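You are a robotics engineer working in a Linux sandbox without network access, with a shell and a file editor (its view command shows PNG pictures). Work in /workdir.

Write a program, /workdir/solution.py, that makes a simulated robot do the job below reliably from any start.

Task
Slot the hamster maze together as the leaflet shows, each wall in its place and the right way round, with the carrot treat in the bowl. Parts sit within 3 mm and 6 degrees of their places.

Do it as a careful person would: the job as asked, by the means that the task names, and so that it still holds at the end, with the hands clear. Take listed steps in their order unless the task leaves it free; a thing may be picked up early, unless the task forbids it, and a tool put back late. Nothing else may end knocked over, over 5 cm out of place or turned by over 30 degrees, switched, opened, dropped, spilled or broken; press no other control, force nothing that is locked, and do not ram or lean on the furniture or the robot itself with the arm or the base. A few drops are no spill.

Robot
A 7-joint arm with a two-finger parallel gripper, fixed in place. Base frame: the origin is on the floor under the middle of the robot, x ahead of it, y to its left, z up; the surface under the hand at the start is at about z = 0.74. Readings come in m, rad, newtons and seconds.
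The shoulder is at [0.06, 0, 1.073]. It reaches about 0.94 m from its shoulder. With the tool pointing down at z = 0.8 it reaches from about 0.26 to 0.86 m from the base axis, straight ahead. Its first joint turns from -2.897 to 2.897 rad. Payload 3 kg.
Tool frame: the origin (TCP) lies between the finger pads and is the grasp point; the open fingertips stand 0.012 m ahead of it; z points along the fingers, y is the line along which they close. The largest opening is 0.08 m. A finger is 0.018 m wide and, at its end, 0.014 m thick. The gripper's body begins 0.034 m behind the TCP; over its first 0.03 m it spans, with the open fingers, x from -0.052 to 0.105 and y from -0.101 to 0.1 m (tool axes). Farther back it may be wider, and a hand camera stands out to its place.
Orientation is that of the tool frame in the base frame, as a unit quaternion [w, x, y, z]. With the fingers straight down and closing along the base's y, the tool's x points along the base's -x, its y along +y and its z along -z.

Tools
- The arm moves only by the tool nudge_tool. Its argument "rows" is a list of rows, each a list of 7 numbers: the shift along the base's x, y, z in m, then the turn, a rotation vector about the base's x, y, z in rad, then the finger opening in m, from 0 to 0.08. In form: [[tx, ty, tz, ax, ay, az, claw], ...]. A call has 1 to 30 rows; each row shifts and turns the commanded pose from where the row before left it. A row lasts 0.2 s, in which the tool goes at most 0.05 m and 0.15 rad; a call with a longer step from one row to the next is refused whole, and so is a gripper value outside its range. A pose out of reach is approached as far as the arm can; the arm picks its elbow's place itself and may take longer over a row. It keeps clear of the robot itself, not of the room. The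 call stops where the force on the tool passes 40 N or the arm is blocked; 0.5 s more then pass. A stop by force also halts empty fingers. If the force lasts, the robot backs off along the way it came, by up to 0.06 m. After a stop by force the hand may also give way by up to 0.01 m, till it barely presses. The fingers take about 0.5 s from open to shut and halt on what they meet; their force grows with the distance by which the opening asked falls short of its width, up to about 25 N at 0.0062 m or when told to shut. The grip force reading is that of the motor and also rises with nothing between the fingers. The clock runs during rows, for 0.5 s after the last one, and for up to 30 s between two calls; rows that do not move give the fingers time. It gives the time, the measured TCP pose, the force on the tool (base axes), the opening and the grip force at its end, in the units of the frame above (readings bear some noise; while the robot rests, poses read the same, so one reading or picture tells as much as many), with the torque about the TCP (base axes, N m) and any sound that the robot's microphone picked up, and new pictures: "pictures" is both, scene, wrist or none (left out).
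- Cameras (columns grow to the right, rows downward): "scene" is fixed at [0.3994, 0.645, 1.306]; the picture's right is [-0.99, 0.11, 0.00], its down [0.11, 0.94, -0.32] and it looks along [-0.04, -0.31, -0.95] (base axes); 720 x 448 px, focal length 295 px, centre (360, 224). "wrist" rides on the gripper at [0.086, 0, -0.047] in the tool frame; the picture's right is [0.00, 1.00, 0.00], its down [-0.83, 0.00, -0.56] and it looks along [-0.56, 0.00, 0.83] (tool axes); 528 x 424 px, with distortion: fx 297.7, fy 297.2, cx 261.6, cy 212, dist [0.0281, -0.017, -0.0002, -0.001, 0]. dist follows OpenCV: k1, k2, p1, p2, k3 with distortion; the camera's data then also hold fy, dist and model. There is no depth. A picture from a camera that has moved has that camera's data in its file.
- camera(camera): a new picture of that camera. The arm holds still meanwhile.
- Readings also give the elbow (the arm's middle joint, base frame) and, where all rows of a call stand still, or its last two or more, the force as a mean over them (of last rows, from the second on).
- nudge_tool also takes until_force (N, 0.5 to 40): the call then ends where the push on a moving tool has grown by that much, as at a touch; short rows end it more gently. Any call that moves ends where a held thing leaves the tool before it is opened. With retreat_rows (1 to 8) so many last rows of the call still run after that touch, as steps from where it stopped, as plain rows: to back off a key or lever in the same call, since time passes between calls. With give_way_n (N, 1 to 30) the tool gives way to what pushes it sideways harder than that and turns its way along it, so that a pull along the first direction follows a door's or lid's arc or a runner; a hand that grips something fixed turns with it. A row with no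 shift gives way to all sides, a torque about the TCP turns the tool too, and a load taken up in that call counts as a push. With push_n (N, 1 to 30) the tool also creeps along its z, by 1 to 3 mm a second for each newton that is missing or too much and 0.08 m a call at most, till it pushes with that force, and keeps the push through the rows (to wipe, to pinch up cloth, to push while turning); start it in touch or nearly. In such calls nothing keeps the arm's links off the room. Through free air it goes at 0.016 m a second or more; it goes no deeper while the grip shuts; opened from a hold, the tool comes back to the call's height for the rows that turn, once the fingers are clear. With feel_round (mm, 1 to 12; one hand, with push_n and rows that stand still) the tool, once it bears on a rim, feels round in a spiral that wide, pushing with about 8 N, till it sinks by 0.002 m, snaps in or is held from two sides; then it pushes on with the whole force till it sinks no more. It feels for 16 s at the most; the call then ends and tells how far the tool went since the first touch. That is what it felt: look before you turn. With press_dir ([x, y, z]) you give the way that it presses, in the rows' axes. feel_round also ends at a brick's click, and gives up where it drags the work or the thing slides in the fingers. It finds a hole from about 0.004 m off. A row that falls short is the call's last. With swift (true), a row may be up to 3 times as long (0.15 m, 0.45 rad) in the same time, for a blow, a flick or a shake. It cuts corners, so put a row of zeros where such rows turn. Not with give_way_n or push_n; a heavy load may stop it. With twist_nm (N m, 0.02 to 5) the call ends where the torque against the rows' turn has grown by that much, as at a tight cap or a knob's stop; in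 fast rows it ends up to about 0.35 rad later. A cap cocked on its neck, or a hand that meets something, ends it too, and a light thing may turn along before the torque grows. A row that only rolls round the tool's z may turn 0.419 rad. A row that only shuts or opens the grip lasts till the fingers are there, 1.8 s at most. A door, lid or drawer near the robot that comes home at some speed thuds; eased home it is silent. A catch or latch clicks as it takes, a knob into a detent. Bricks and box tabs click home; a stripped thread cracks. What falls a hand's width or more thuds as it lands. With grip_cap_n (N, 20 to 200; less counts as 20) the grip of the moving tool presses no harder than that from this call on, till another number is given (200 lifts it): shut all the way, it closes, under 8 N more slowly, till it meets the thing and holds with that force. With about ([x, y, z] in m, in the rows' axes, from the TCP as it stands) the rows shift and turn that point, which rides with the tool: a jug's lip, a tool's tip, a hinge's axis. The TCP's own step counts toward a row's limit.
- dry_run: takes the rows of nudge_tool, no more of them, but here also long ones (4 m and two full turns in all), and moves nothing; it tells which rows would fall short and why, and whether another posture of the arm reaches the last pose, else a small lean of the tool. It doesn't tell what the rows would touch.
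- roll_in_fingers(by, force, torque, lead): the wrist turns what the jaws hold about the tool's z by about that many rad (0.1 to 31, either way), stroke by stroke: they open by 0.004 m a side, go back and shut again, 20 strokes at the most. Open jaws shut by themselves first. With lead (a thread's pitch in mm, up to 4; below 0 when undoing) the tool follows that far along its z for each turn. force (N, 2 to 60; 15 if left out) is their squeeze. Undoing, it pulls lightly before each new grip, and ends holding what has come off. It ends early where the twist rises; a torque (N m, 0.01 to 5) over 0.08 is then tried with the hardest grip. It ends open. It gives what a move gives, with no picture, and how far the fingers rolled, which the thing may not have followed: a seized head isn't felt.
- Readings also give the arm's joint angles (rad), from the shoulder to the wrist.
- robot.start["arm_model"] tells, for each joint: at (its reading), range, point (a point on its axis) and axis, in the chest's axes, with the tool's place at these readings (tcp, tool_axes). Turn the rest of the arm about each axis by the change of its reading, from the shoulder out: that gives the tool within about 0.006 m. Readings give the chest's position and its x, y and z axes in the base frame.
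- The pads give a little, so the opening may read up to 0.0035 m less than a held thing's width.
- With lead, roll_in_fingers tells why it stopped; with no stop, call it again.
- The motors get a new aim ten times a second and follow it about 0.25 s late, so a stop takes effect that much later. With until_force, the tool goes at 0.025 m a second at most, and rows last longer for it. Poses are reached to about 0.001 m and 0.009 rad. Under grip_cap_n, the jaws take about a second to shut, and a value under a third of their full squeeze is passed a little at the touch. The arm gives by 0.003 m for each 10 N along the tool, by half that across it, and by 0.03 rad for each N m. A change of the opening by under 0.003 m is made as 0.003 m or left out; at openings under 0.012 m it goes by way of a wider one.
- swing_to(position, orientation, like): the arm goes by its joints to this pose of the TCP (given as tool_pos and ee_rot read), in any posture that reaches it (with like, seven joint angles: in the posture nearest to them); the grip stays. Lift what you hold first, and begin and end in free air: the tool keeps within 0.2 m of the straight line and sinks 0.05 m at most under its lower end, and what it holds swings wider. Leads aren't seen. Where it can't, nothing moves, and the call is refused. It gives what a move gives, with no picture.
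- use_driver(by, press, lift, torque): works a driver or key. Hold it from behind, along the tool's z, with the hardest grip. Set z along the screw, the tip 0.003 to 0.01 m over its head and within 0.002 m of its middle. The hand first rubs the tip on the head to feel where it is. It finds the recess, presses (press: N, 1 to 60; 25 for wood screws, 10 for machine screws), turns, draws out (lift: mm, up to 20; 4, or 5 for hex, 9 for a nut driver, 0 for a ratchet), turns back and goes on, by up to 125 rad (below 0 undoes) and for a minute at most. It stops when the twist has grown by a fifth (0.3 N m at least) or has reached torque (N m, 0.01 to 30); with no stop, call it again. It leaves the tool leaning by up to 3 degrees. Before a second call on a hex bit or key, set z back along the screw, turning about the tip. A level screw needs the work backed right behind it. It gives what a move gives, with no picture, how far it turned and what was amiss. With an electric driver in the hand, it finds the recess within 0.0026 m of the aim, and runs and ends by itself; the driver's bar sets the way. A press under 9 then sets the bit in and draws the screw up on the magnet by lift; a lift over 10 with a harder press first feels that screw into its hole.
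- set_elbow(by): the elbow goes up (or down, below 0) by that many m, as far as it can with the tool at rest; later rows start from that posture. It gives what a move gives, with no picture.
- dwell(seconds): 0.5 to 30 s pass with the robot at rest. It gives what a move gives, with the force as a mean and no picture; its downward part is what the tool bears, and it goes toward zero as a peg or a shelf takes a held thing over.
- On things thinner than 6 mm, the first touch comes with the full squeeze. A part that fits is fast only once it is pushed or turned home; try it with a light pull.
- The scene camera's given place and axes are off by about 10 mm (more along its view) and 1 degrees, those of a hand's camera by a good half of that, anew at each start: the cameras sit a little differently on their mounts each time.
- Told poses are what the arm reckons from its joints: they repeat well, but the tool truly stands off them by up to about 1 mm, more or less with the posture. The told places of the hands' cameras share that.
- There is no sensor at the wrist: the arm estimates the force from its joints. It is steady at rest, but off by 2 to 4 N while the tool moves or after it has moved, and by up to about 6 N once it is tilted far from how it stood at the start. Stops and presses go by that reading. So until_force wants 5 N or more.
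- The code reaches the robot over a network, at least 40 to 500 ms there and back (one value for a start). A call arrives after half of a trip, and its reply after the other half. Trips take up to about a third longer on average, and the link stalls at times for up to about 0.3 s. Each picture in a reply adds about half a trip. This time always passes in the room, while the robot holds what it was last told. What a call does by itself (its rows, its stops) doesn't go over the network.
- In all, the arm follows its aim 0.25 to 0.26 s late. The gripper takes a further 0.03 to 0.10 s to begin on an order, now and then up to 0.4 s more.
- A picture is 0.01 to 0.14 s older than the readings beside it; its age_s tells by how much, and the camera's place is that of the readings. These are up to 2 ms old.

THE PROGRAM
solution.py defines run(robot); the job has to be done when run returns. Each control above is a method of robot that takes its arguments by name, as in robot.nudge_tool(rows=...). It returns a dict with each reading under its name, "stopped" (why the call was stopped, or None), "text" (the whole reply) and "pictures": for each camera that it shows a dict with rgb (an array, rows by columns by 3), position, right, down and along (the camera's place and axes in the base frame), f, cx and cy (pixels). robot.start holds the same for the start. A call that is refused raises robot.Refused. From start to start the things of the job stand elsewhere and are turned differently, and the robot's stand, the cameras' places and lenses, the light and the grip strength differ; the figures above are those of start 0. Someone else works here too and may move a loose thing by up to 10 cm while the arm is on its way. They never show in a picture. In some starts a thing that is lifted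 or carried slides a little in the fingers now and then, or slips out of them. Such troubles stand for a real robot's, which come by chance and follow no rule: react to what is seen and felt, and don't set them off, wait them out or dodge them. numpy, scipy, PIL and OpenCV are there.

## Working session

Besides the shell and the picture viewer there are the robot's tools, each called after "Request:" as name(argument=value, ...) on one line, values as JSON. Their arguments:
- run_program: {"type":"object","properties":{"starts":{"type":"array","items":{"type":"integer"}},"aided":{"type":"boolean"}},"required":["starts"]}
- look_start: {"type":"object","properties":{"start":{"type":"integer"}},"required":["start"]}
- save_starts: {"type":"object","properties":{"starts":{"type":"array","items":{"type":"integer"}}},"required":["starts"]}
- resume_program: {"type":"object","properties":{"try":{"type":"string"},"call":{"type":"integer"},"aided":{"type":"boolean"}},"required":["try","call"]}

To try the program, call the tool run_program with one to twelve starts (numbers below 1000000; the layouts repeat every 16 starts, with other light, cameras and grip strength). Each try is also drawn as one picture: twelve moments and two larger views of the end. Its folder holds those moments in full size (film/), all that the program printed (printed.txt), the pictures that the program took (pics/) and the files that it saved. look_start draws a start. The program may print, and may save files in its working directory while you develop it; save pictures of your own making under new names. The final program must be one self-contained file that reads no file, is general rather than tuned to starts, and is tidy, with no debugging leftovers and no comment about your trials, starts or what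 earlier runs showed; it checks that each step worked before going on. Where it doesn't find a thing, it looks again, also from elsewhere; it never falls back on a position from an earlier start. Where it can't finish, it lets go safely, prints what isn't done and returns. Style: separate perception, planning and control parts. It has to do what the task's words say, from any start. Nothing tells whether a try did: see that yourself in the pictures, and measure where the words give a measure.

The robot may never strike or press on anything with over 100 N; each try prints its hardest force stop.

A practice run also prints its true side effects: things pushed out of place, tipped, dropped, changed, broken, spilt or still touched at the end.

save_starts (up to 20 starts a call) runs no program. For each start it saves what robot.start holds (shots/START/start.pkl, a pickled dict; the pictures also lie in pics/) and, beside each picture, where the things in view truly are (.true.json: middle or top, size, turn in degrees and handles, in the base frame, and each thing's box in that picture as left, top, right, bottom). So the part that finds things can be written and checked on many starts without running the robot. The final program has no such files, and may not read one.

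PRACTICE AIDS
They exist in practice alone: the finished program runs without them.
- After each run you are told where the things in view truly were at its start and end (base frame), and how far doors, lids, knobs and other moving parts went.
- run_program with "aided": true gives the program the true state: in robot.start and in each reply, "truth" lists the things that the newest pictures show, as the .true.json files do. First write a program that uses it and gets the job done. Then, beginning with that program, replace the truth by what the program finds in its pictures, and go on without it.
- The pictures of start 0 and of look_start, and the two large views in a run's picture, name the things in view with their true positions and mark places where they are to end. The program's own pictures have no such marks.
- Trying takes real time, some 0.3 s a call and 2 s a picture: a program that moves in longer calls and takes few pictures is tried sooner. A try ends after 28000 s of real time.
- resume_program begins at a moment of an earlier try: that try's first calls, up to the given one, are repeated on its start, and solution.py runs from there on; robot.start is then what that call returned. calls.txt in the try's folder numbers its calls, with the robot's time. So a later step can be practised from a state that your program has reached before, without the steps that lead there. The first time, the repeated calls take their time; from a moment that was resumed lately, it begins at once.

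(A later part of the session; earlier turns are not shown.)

```bash
cd /workdir && ls && wc -l src/*.py && cat build.sh
```

```text
build.sh
dev.py
dev_look.py
geo.py
mkres.py
mont.py
old
pics
runs
shots
sol.py
solution.py
src
start0
t_bowl.py
t_bowl2.py
t_c.py
t_conf.py
t_held.py
t_lay.py
t_obj.py
t_ov.py
t_plan.py
t_post.py
t_post2.py
t_post3.py
t_rail.py
t_reach.py
t_surv.py
tl.py
v
xlib.py
xsetup.py
src/50_plan,60_arm written; xsetup.py = experiment helpers. run 008 (start 15): all 4 long walls + white cross wall went in with vision alignment, low force
groove lateral tolerance ~+-.7mm (rests on top otherwise), x +-2..3; no friction fit; walls pivot in fingers at ~.2Nm; jam = one end on floor top (pressing doesn't help, shift toward low end). Long walls lean up to 2deg after release, cross wall chamfers cope. Vertical stiffness ~2N/mm. joint stick-slip +-.7mm/.25deg so alignment loop limit-cycles
dry_run reply text: 'every row is in reach' / 'would fall short: ...'
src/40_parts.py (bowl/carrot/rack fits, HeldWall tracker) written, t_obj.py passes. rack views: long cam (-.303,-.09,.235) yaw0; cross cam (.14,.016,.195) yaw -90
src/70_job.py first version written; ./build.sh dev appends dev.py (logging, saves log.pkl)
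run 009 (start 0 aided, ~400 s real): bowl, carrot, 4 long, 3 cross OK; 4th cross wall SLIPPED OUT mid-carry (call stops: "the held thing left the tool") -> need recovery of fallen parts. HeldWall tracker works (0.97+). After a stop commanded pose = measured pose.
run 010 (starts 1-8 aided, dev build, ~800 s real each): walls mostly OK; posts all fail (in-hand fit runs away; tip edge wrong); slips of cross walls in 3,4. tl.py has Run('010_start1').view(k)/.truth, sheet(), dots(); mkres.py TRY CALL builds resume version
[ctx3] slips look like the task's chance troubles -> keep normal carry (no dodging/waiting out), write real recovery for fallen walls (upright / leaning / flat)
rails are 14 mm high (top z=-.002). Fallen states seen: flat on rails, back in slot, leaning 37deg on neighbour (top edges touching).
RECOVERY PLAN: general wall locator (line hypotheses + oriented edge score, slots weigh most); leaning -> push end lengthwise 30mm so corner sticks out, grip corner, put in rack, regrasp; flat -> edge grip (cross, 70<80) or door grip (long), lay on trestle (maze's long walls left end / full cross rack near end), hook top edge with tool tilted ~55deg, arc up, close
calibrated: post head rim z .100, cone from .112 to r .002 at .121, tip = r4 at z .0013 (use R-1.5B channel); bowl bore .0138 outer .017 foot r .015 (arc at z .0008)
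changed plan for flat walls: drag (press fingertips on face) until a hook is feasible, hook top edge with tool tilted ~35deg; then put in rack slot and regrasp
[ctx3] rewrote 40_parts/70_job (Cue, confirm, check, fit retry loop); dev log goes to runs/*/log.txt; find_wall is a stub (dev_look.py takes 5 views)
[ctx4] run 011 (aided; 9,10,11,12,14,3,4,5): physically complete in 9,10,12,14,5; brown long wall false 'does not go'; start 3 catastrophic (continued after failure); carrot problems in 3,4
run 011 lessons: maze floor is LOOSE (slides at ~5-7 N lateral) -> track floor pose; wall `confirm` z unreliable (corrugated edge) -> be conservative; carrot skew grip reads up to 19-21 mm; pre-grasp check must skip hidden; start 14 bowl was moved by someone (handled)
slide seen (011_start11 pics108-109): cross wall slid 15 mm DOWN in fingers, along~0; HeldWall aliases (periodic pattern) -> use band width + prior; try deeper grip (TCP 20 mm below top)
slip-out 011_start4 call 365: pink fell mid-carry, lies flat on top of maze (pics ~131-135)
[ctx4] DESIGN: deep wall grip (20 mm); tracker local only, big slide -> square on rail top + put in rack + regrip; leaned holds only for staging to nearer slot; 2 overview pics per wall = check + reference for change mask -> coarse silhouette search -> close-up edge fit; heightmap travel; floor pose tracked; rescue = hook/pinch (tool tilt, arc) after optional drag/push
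   89 src/10_base.py
  156 src/20_kit.py
  319 src/30_see.py
  358 src/40_parts.py
  239 src/50_plan.py
   78 src/60_arm.py
  389 src/70_job.py
 1628 total
#!/bin/sh
cd /workdir; cat src/[0-9]*.py > sol.py; cp sol.py solution.py
[ "$1" = dev ] && cat dev.py >> solution.py
python -c "import solution"
```

```bash
cd /workdir && cat src/10_base.py src/20_kit.py src/30_see.py
```

```text
"""Slots the hamster maze together as its leaflet shows.

Parts of this file: the kit's geometry, perception, planning, control, and the job itself.
Lengths are in m. Poses are 4 x 4 matrices. The board frame has its origin in the middle of the
maze floor's top face, x along the grooves (toward the bowl's seat), y toward the leaflet, z up.
"""
from dataclasses import dataclass
from itertools import product
from typing import Callable

import cv2
import numpy as np
from scipy import ndimage
from scipy.optimize import least_squares, linear_sum_assignment
from scipy.spatial.transform import Rotation

MM = 0.001
DEG = np.pi / 180
EX, EY, EZ = np.eye(3)


class Trouble(Exception):
    """A step did not work."""


def pose(position=(0, 0, 0), rotvec=(0, 0, 0)):
    result = np.eye(4)
    result[:3, :3] = cv2.Rodrigues(np.asarray(rotvec, float))[0]
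    result[:3, 3] = position
    return result


def inverse(frame):
    result = np.eye(4)
    result[:3, :3] = frame[:3, :3].T
    result[:3, 3] = -frame[:3, :3].T @ frame[:3, 3]
    return result


def apply(frame, points):
    return np.asarray(points, float) @ frame[:3, :3].T + frame[:3, 3]


def shifted(frame, shift):
    return pose(shift) @ frame


def at_height(frame, z):
    return shifted(frame, EZ * (z - frame[2, 3]))


def turned(frame, rotvec, about):
    return pose(about, rotvec) @ pose(-np.asarray(about)) @ frame


def difference(to, start):
    """The shift and the rotation vector that lead from one pose to another."""
    return to[:3, 3] - start[:3, 3], Rotation.from_matrix(to[:3, :3] @ start[:3, :3].T).as_rotvec()


def unit(vectors):
    return vectors / np.maximum(np.linalg.norm(vectors, axis=-1, keepdims=True), 1e-12)


@dataclass
class Box:
    frame: np.ndarray
    half: np.ndarray

    @staticmethod
    def between(low, high, frame=np.eye(4)):
        low, high = np.asarray(low, float), np.asarray(high, float)
        return Box(frame @ pose((low + high) / 2), np.abs(high - low) / 2)

    def distance(self, points):
        """Signed distance of the points from the box."""
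        over = np.abs(apply(inverse(self.frame), points)) - self.half
        return np.linalg.norm(np.maximum(over, 0), axis=-1) + np.minimum(over.max(axis=-1), 0)

    def hides(self, eye, points):
        """Which of the sight lines from the eye to the points pass through the box."""
        back = inverse(self.frame)
        eye = apply(back, eye)
        ray = apply(back, points) - eye + 1e-12
        a, b = (-self.half - eye) / ray, (self.half - eye) / ray
        enter, leave = np.minimum(a, b).max(axis=-1), np.maximum(a, b).min(axis=-1)
        return (enter < leave) & (enter < 1) & (leave > 0)


# ----------------------------------------------------------------------------------------------
# The kit and the hand
# ----------------------------------------------------------------------------------------------

TABLE_HEIGHT = 0.74
TABLE_Z, BOARD_Z, SEAT_Z, RAIL_Z = -0.025, -0.016, -0.012, -0.002
FLOOR_HALF = (0.141, 0.121)
BOARD_LOW, BOARD_HIGH = (-0.440, -0.179), (0.400, 0.151)
GROOVE_Y = (-0.079, -0.019, 0.041, 0.101)
GROOVE_HALF = (0.1333, 0.0022)
RAIL_SIDES = (0.0022, 0.0082)
BOWL_SEAT, BOWL_SEAT_RADIUS = (0.090, -0.049), 0.0153
POST_HOLES, POST_HOLE_RADIUS = {"green": (-0.126, -0.109), "red": (0.090, -0.109)}, 0.0042

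MOUNT = np.array([[0, -0.8270, -0.5622, 0.0858],
                  [1, 0, 0, 0],
                  [0, -0.5622, 0.8270, -0.0478],
                  [0, 0, 0, 1]])


def finger_boxes(tool, gap, margin=0.0):
    """The fingers, which widen from their pads toward the hand."""
    boxes = []
    for side in (-1, 1):
        for outer, half_width, back, front in ((0.015, 0.009, -0.008, 0.012), (0.021, 0.0105, -0.018, -0.008),
                                               (0.028, 0.0105, -0.045, -0.018)):
            boxes.append(Box.between((-half_width - margin, side * (gap / 2 - margin), back - margin),
                                     (half_width + margin, side * (gap / 2 + outer + margin), front + margin), tool))
    return boxes


THICKNESS = 0.004
BOWL_RADIUS, BOWL_BORE, BOWL_FOOT, BOWL_HEIGHT = 0.017, 0.0138, 0.015, 0.027
CARROT_SIDE = 0.015
POST_HEIGHT, POST_RADIUS, POST_HEAD_RADIUS, POST_HEAD_SPAN = 0.121, 0.004, 0.008, (0.100, 0.112)
POST_HEAD_Z = np.mean(POST_HEAD_SPAN)

# Each paint as the logarithms of red to green and of blue to green.
PAINTS = {"blue": (-0.74, 0.51), "green": (-0.72, -0.67), "brown": (0.29, -0.66), "yellow": (0.35, -2.1),
          "white": (0.07, -0.13), "pink": (0.5, 0.02), "red": (1.6, -0.3)}


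@dataclass(frozen=True)
class WallShape:
    """A wall's own frame: origin in the middle of its lower edge, x along it, z up."""
    half: float
    height: float
    slots: tuple
    slot_span: tuple
    bays: tuple
    door_height: float
    rail_half: float


LONG = WallShape(0.133, 0.082, (-0.12, -0.06, 0.0, 0.06, 0.12), (0.042, 0.082), (-0.09, -0.03, 0.03, 0.09), 0.050, 0.125)
CROSS = WallShape(0.103, 0.070, (-0.09, -0.03, 0.03, 0.09), (0.0, 0.030), (-0.06, 0.0, 0.06), 0.038, 0.100)
RACKS = {LONG: [pose((-0.303, y, BOARD_Z)) for y in (-0.039, 0.011, 0.061, 0.111)],
         CROSS: [pose((x, 0.016, BOARD_Z), 90 * DEG * EZ) for x in (0.185, 0.230, 0.275, 0.320, 0.365)]}
POST_STANDS = [pose((x, -0.109, BOARD_Z)) for x in (-0.360, -0.300)]


class Part:
    """A loose part. All its poses are in the board frame.

    `home` is where it belongs and `entry` how far it travels down into that place. `frame` is where it was last
    seen, or None while it is lost, and `rest` the place in a rack or stand that it came from. `middle` is a point
    in its own frame.
    """

    entry = -SEAT_Z

    def __init__(self, name, home):
        self.name, self.home = name, home
        self.frame = self.rest = None


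class Bowl(Part):
    width, middle = 2 * BOWL_RADIUS, EZ * BOWL_HEIGHT / 2

    def boxes(self, frame):
        return [Box.between((-BOWL_FOOT, -BOWL_FOOT, 0), (BOWL_FOOT, BOWL_FOOT, BOWL_HEIGHT),
                            frame @ pose(rotvec=turn * EZ)) for turn in (0, 45 * DEG)]


class Carrot(Part):
    width, middle, entry = CARROT_SIDE, np.zeros(3), 0.006

    def boxes(self, frame):
        return [Box(frame, np.full(3, CARROT_SIDE / 2))]


class Post(Part):
    width, middle = 2 * POST_HEAD_RADIUS, EZ * POST_HEIGHT / 2

    def __init__(self, colour):
        super().__init__(f"{colour} post", pose((*POST_HOLES[colour], SEAT_Z)))
        self.colour = colour

    def boxes(self, frame):
        neck = POST_HEAD_SPAN[0]
        return [Box.between((-r, -r, low), (r, r, high), frame)
                for r, low, high in ((POST_RADIUS, 0, neck), (POST_HEAD_RADIUS, neck, POST_HEIGHT))]


class Wall(Part):
    width = THICKNESS

    def __init__(self, colour, shape, line, doors=()):
        """`line` counts the grooves from the posts' side, or the long walls' slots from the left."""
        home = (pose((0, GROOVE_Y[line], SEAT_Z)) if shape is LONG else
                pose((LONG.slots[line], np.mean(GROOVE_Y), 0), 90 * DEG * EZ))
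        super().__init__(f"{colour} {'long' if shape is LONG else 'cross'} wall", home)
        self.colour, self.shape, self.middle = colour, shape, EZ * shape.height / 2
        self.entry = -SEAT_Z if shape is LONG else SEAT_Z + LONG.height
        self.doors = np.array([bay in doors for bay in range(len(shape.bays))])
        self.symmetric = np.array_equal(self.doors, self.doors[::-1])

    def boxes(self, frame):
        return [wall_box(self.shape, frame)]


def wall_box(shape, frame, margin=0.0):
    return Box.between((-shape.half - margin, -THICKNESS / 2 - margin, 0),
                       (shape.half + margin, THICKNESS / 2 + margin, shape.height + margin), frame)


def leaflet_parts():
    """The parts in the order of the leaflet's steps 2 to 7."""
    return [Bowl("bowl", pose((*BOWL_SEAT, SEAT_Z))), Carrot("carrot", pose((*BOWL_SEAT, SEAT_Z + BOWL_HEIGHT + 0.002))),
            Wall("blue", LONG, 2, (0, 2)), Wall("brown", LONG, 3),
            Wall("green", LONG, 0, (0,)), Wall("yellow", LONG, 1, (1, 3)),
            Wall("white", CROSS, 2, (0, 2)), Wall("red", CROSS, 1, (0, 1, 2)), Wall("brown", CROSS, 0),
            Wall("brown", CROSS, 4), Wall("pink", CROSS, 3, (1, 2)),
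            Post("red"), Post("green")]


def fixed_boxes():
    """The table, the board, the maze floor, the racks' rails and the posts' stands."""
    boxes = [Box.between((-0.7, -0.24, -0.1), (0.7, 0.5, TABLE_Z)),
             Box.between((*BOARD_LOW, -0.1), (*BOARD_HIGH, BOARD_Z)),
             Box.between((-FLOOR_HALF[0], -FLOOR_HALF[1], -0.1), (*FLOOR_HALF, 0))]
    boxes += [Box.between((-shape.rail_half, -RAIL_SIDES[1], 0), (shape.rail_half, RAIL_SIDES[1], RAIL_Z - BOARD_Z), frame)
              for shape, frames in RACKS.items() for frame in frames]
    return boxes + [Box.between((-0.010, -0.010, 0), (0.010, 0.010, RAIL_Z - BOARD_Z), frame) for frame in POST_STANDS]


def ground_level(point):
    if np.all(np.abs(point[:2]) < FLOOR_HALF):
        return 0.0
    return BOARD_Z if np.all((point[:2] > BOARD_LOW) & (point[:2] < BOARD_HIGH)) else TABLE_Z


def tilt(frame):
    return np.arccos(np.clip(frame[2, 2], -1, 1))


# ----------------------------------------------------------------------------------------------
# Perception
# ----------------------------------------------------------------------------------------------

class Picture:
    """A picture with its lens, the told pose of its camera (base frame) and the finger opening at the time."""

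    def __init__(self, data, gap):
        self.rgb = np.asarray(data["rgb"], np.float32)
        self.size = np.array(self.rgb.shape[1::-1])
        self.focal = np.array([data["f"], data.get("fy", data["f"])], float)
        self.centre = np.array([data["cx"], data["cy"]], float)
        self.dist = np.array(data.get("dist", np.zeros(5)), float)
        axes = Rotation.from_matrix(np.array([data["right"], data["down"], data["along"]]).T)
        self.told = pose(data["position"], axes.as_rotvec())
        self.gap = gap

    def project(self, eye, points):
        """Pixels of the points, for the camera pose `eye` given in the points' frame."""
        local = apply(inverse(eye), points)
        depth = np.maximum(local[..., 2], 1e-4)
        x, y = local[..., 0] / depth, local[..., 1] / depth
        r2 = np.minimum(x * x + y * y, 2.0)
        k1, k2, p1, p2, k3 = self.dist
        gain = 1 + r2 * (k1 + r2 * (k2 + r2 * k3))
        flat = np.stack([x * gain + 2 * p1 * x * y + p2 * (r2 + 2 * x * x),
                         y * gain + 2 * p2 * x * y + p1 * (r2 + 2 * y * y)], axis=-1)
        return np.where(x[..., None] ** 2 + y[..., None] ** 2 < 9, flat * self.focal + self.centre, -1e4)

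    def rays(self, eye, pixels):
        flat = (np.asarray(pixels, float).reshape(-1, 1, 2) - self.centre) / self.focal
        flat = cv2.undistortPoints(flat, np.eye(3), self.dist).reshape(-1, 2)
        return unit(np.c_[flat, np.ones(len(flat))]) @ eye[:3, :3].T

    def on_level(self, eye, pixels, z):
        rays = self.rays(eye, pixels)
        return eye[:3, 3] + rays * ((z - eye[2, 3]) / np.minimum(rays[:, 2:], -1e-3))

    def contains(self, pixels, border=0):
        return np.all((pixels >= border) & (pixels <= self.size - 1 - border), axis=-1)


def tool_pose(reply):
    w, x, y, z = reply["ee_rot"]
    return pose(reply["tool_pos"], Rotation.from_quat([x, y, z, w]).as_rotvec())


def sample(image, pixels):
    """Interpolated values of an image at a 2-D array of pixels."""
    pixels = pixels.astype(np.float32)
    return cv2.remap(image, pixels[..., 0], pixels[..., 1], cv2.INTER_CUBIC, borderMode=cv2.BORDER_REPLICATE)


def hidden(boxes, eye, points):
    result = np.zeros(np.shape(points)[:-1], bool)
    for box in boxes:
        result |= box.hides(eye[:3, 3], points)
    return result


@dataclass
class Outline:
    """Points on edges, each with the edge's direction and the way toward its stronger side."""
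    points: np.ndarray
    along: np.ndarray
    toward: np.ndarray

    @staticmethod
    def line(start, end, toward, count):
        start, end = np.asarray(start, float), np.asarray(end, float)
        points = start + np.outer((np.arange(count) + 0.5) / count, end - start)
        return Outline(points, np.tile(unit(end - start), (count, 1)), np.tile(toward, (count, 1)))

    @staticmethod
    def circle(centre, radius, count, outward=1):
        angle = np.arange(count) * 2 * np.pi / count
        radial = np.c_[np.cos(angle), np.sin(angle), np.zeros(count)]
        return Outline(np.asarray(centre) + radius * radial, np.cross(EZ, radial), outward * radial)

    @staticmethod
    def join(parts):
        return Outline(*(np.vstack([getattr(p, name) for p in parts]) for name in ("points", "along", "toward")))

    def only(self, keep):
        return Outline(self.points[keep], self.along[keep], self.toward[keep])

    def moved(self, frame):
        return Outline(apply(frame, self.points), self.along @ frame[:3, :3].T, self.toward @ frame[:3, :3].T)


class Edges:
    """Where the edges of an outline are found in a picture, within `reach` pixels of where they are expected."""

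    STEP = 0.5

    def __init__(self, picture, image, eye, outline, reach, contrast):
        outline = outline.only(picture.contains(picture.project(eye, outline.points), 4))
        self.picture, self.sought = picture, len(outline.points)
        self.points, self.pixels, self.normals = np.zeros((0, 3)), np.zeros((0, 2)), np.zeros((0, 2))
        if not self.sought:
            return
        pixels = picture.project(eye, outline.points)
        along = unit(picture.project(eye, outline.points + 1e-4 * outline.along) - pixels)
        normals = along[:, ::-1] * (1, -1)
        side = picture.project(eye, outline.points + 1e-4 * outline.toward) - pixels
        normals *= np.where(np.sum(normals * side, axis=1) < 0, -1, 1)[:, None]
        offsets = np.arange(-reach - 2, reach + 2.01, self.STEP)
        line = pixels[:, None] + offsets[:, None] * normals[:, None]
        profile = np.mean([sample(image, line + k * along[:, None]) for k in (-1, 0, 1)], axis=0)
        slope = ndimage.gaussian_filter1d(profile, 1.2, axis=1, order=1, mode="nearest") / self.STEP
        if slope.ndim == 3:
            slope = np.linalg.norm(slope, axis=2)
        peak = 3 + np.argmax((slope * np.exp(-0.35 * (offsets / reach) ** 2))[:, 3:-3], axis=1)
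        before, top, after = (slope[np.arange(len(peak)), peak + k] for k in (-1, 0, 1))
        found = (top > contrast) & (top >= before) & (top >= after)
        offset = offsets[peak] + self.STEP * 0.5 * (after - before) / np.maximum(2 * top - before - after, 1e-9)
        self.points, self.normals = outline.points[found], normals[found]
        self.pixels = (pixels + offset[:, None] * normals)[found]

    def misses(self, eye):
        """How many pixels the outline lies off the found edges, for a camera pose in the outline's frame."""
        return np.sum((self.picture.project(eye, self.points) - self.pixels) * self.normals, axis=1)

    def share(self, eye, within=1.0):
        return np.sum(np.abs(self.misses(eye)) < within) / max(self.sought, 1)


def robust_fit(misses, start, spread, scale):
    """The parameters that fit the misses (pixels) best, against outliers; each is expected within `spread` of 0."""
    spread = np.asarray(spread, float)

    def residuals(scaled):
        miss = misses(scaled * spread)
        return np.r_[np.sign(miss) * np.sqrt(np.log1p((miss / scale) ** 2)), scaled]

    return least_squares(residuals, np.asarray(start) / spread, method="lm", max_nfev=25 * len(spread)).x * spread


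def floor_outline(eye):
    """The edges of the maze floor that stand out against something darker from this camera pose."""
    parts = []
    (hx, hy), (gx, gy) = FLOOR_HALF, GROOVE_HALF
    for side in (-1, 1):
        if side * eye[0, 3] < hx:
            parts.append(Outline.line((side * hx, -hy, 0), (side * hx, hy, 0), -side * EX, 40))
        if side * eye[1, 3] < hy:
            parts.append(Outline.line((-hx, side * hy, 0), (hx, side * hy, 0), -side * EY, 30))
        for y in GROOVE_Y:
            parts.append(Outline.line((-gx, y + side * gy, 0), (gx, y + side * gy, 0), side * EY, 24))
            parts.append(Outline.line((side * gx, y - gy / 4, 0), (side * gx, y + gy / 4, 0), side * EX, 2))
    parts += [Outline.circle((*hole, 0), POST_HOLE_RADIUS, 10) for hole in POST_HOLES.values()]
    parts.append(Outline.circle((*BOWL_SEAT, 0), BOWL_SEAT_RADIUS, 24))
    return Outline.join(parts)


def rail_outline():
    """The edges of the rails' top faces."""
    parts = []
    for shape, frames in RACKS.items():
        for frame in frames:
            half, z, (along, across) = shape.rail_half, RAIL_Z - BOARD_Z, frame[:3, :2].T
            for side in (-1, 1):
                for y, inward in zip(side * np.array(RAIL_SIDES), (side, -side)):
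                    parts.append(Outline.line(*apply(frame, [(-half, y, z), (half, y, z)]), inward * across, 8))
                for end in (-1, 1):
                    parts.append(Outline.line(*apply(frame, [(end * half, side * y, z) for y in RAIL_SIDES]), -end * along, 1))
    return Outline.join(parts)


def wood_edges(picture, eye, outline, blockers, reach):
    outline = outline.only(~hidden(blockers, eye, outline.points))
    return Edges(picture, picture.rgb[..., :2].mean(axis=2), eye, outline, reach, 5.0)


def find_board(pictures, tool):
    """A rough pose of the board in the base frame, from its pattern of bare wood and grey-green mat."""
    cell, half = 0.006, 85
    xs, ys = np.arange(-0.8, 1.5, cell), np.arange(-1.4, 1.4, cell)
    grid = np.stack([*np.meshgrid(xs, ys), np.full((len(ys), len(xs)), TABLE_HEIGHT + 0.014)], axis=-1)
    seen = np.zeros(grid.shape[:2], np.float32)
    for picture in pictures:
        red, _, blue = cv2.split(cv2.GaussianBlur(picture.rgb, (0, 0), 1.0))
        pixels = picture.project(picture.told, grid)
        valid = picture.contains(pixels)
        valid[valid] = ~hidden(finger_boxes(tool, picture.gap, 0.006), picture.told, grid[valid])
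        valid = valid.astype(np.float32)
        wood = sample((red - blue) / (red + blue + 60) + 0.15 * np.log(red + 20), pixels) * valid
        around = cv2.GaussianBlur(wood, (0, 0), 8) / (cv2.GaussianBlur(valid, (0, 0), 8) + 1e-3)
        seen += np.clip((wood - around) / 0.08, -1, 1) * valid

    def within(points, low, high, margin=0.0):
        return np.all((points[..., :2] > np.subtract(low, margin)) & (points[..., :2] < np.add(high, margin)), axis=-1)

    steps = np.arange(-half, half + 1) * cell
    patch = np.stack([*np.meshgrid(steps, steps), np.zeros((len(steps),) * 2)], axis=-1)
    middles = grid[half:-half, half:-half, :2]
    best_score, best = -np.inf, None
    for yaw in np.arange(0, 360, 3) * DEG:
        local = apply(pose(rotvec=-yaw * EZ), patch)
        pattern = within(local, BOARD_LOW, BOARD_HIGH, 0.035) - 2.0 * within(local, BOARD_LOW, BOARD_HIGH)
        pattern[(np.abs(local[..., 0]) > 0.17) & (local[..., 1] > -0.08)] = 0
        pattern[within(local, np.negative(FLOOR_HALF), FLOOR_HALF)] = 1
        score = cv2.matchTemplate(seen, pattern.astype(np.float32), cv2.TM_CCORR)
        row, column = np.unravel_index(np.argmax(score), score.shape)
        if score[row, column] > best_score:
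            best_score, best = score[row, column], pose((*middles[row, column], TABLE_HEIGHT - TABLE_Z), yaw * EZ)
    return best


def match_floor(picture, board):
    """Sharpens a rough board pose by the floor's grooves. Returns the pose and how alike they look (up to 1)."""
    cell = 0.0015
    xs, ys = np.arange(-104, 105) * cell, np.arange(-92, 93) * cell
    x, y = np.meshgrid(xs, ys)
    pattern = (np.abs(x) < FLOOR_HALF[0]) & (np.abs(y) < FLOOR_HALF[1])
    for groove in GROOVE_Y:
        pattern &= (np.abs(y - groove) > GROOVE_HALF[1]) | (np.abs(x) > GROOVE_HALF[0])

    def detail(image):
        return cv2.GaussianBlur(image, (0, 0), 1.2) - cv2.GaussianBlur(image, (0, 0), 8)

    pattern, play = detail(pattern.astype(np.float32)), 50
    wide = np.meshgrid(np.arange(-104 - play, 105 + play) * cell, np.arange(-92 - play, 93 + play) * cell)
    grid = np.stack([*wide, np.zeros_like(wide[0])], axis=-1)
    best_score, best = -np.inf, board
    for yaw in np.arange(-10, 10.1, 1.0) * DEG:
        frame = board @ pose(rotvec=yaw * EZ)
        flat = sample(picture.rgb[..., 0].copy(), picture.project(inverse(frame) @ picture.told, grid))
        _, score, _, (column, row) = cv2.minMaxLoc(cv2.matchTemplate(detail(flat), pattern, cv2.TM_CCOEFF_NORMED))
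        if score > best_score:
            best_score, best = score, frame @ pose(((column - play) * cell, (row - play) * cell, 0))
    return best, best_score


class Survey:
    """Where the board stands, how the wrist camera truly sits on its mount, and where the loose floor has slid to."""

    def __init__(self, pictures, board, blockers):
        def eyes(p):
            self.board, self.mount = board @ pose(p[:3], p[3:6]), MOUNT @ pose(p[6:9], p[9:12])
            return [self.tool(picture) @ self.mount for picture in pictures]

        fit = np.zeros(13)
        spread = [0.02, 0.02, 0.002, 0.001, 0.001, 0.05] + [0.004] * 3 + [0.012] * 3 + [0.3]
        for reach, scale in ((16, 4.0), (8, 2.0), (3, 0.7), (2, 0.5)):
            edges = [wood_edges(picture, eye, floor_outline(eye),
                                blockers + finger_boxes(self.tool(picture), picture.gap, 0.004), reach)
                     for picture, eye in zip(pictures, eyes(fit))]
            fit = robust_fit(lambda p: np.concatenate([e.misses(eye) - p[12] for e, eye in zip(edges, eyes(p))]),
                             fit, spread, scale)
        self.quality = min(e.share(eye, 1.5) for e, eye in zip(edges, eyes(fit)))
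        self.edge_bias, self.floor = fit[12], np.eye(4)

    def tool(self, picture):
        """The tool's pose in the board frame when a wrist picture was taken, as the arm reckons it."""
        return inverse(self.board) @ picture.told @ inverse(MOUNT)

    def view(self, picture, blockers):
        tool = self.tool(picture)
        return View(picture, tool, tool @ self.mount, blockers + finger_boxes(tool, picture.gap, 0.001))

    def sighted(self, view, floor=True, rails=True):
        """The view with the arm's own error taken out, as far as the floor or the rails show in the picture."""
        def corrected(p):
            return shifted(turned(view.tool, p[3:6], view.tool[:3, 3]), p[:3])

        fit = np.zeros(7)
        blockers = [Box(box.frame, box.half + 0.002) for box in view.blockers]
        outline = Outline.join([floor_outline(view.eye).moved(self.floor)] * floor + [rail_outline()] * rails)
        for reach in (4, 2):
            edges = wood_edges(view.picture, corrected(fit) @ self.mount, outline, blockers, reach)
            fit = robust_fit(lambda p: edges.misses(corrected(p) @ self.mount) - self.edge_bias - p[6],
                             fit, [0.0005] * 3 + [0.001] * 3 + [0.2], 0.5)
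        return View(view.picture, corrected(fit), corrected(fit) @ self.mount, view.blockers)

    def follow_floor(self, views):
        """Notes where the floor lies now, if it has slid. Returns the move."""
        def frame_of(p):
            return self.floor @ pose((p[0], p[1], 0), p[2] * EZ)

        def misses(p):
            return np.concatenate([e.misses(inverse(frame_of(p)) @ view.eye) - self.edge_bias for e, view in zip(edges, views)])

        results = []
        for reaches in ((2,), (5, 2), (14, 6, 2)):
            fit = np.zeros(3)
            for reach in reaches:
                edges = [view.edges(view.picture.rgb[..., :2].mean(axis=2), frame_of(fit), floor_outline(view.eye), reach, 5.0)
                         for view in views]
                fit = robust_fit(misses, fit, (0.01, 0.01, 0.03), max(0.25 * reach, 0.5))
            results.append((np.sum(np.abs(misses(fit)) < 0.7) * (1.1 if len(reaches) == 1 else 1), fit))
        fit = max(results, key=lambda result: result[0])[1]
        if np.abs(fit * (1, 1, FLOOR_HALF[0])).max() < 0.0012:
            return np.eye(4)
        before, self.floor = self.floor, frame_of(fit)
        return self.floor @ inverse(before)


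@dataclass
class View:
    """A wrist picture with the poses of tool and camera in the board frame, and what may block the sight."""
    picture: Picture
    tool: np.ndarray
    eye: np.ndarray
    blockers: list

    def shows(self, points):
        return (self.picture.contains(self.picture.project(self.eye, points), 2)
                & ~hidden(self.blockers, self.eye, points))

    def colours(self, points):
        return sample(self.picture.rgb, self.picture.project(self.eye, points).reshape(1, -1, 2))[0]

    def edges(self, image, frame, outline, reach, contrast):
        """Finds the visible edges of an outline that is given in `frame`."""
        outline = outline.only(~hidden(self.blockers, self.eye, apply(frame, outline.points)))
        return Edges(self.picture, image, inverse(frame) @ self.eye, outline, reach, contrast)
```

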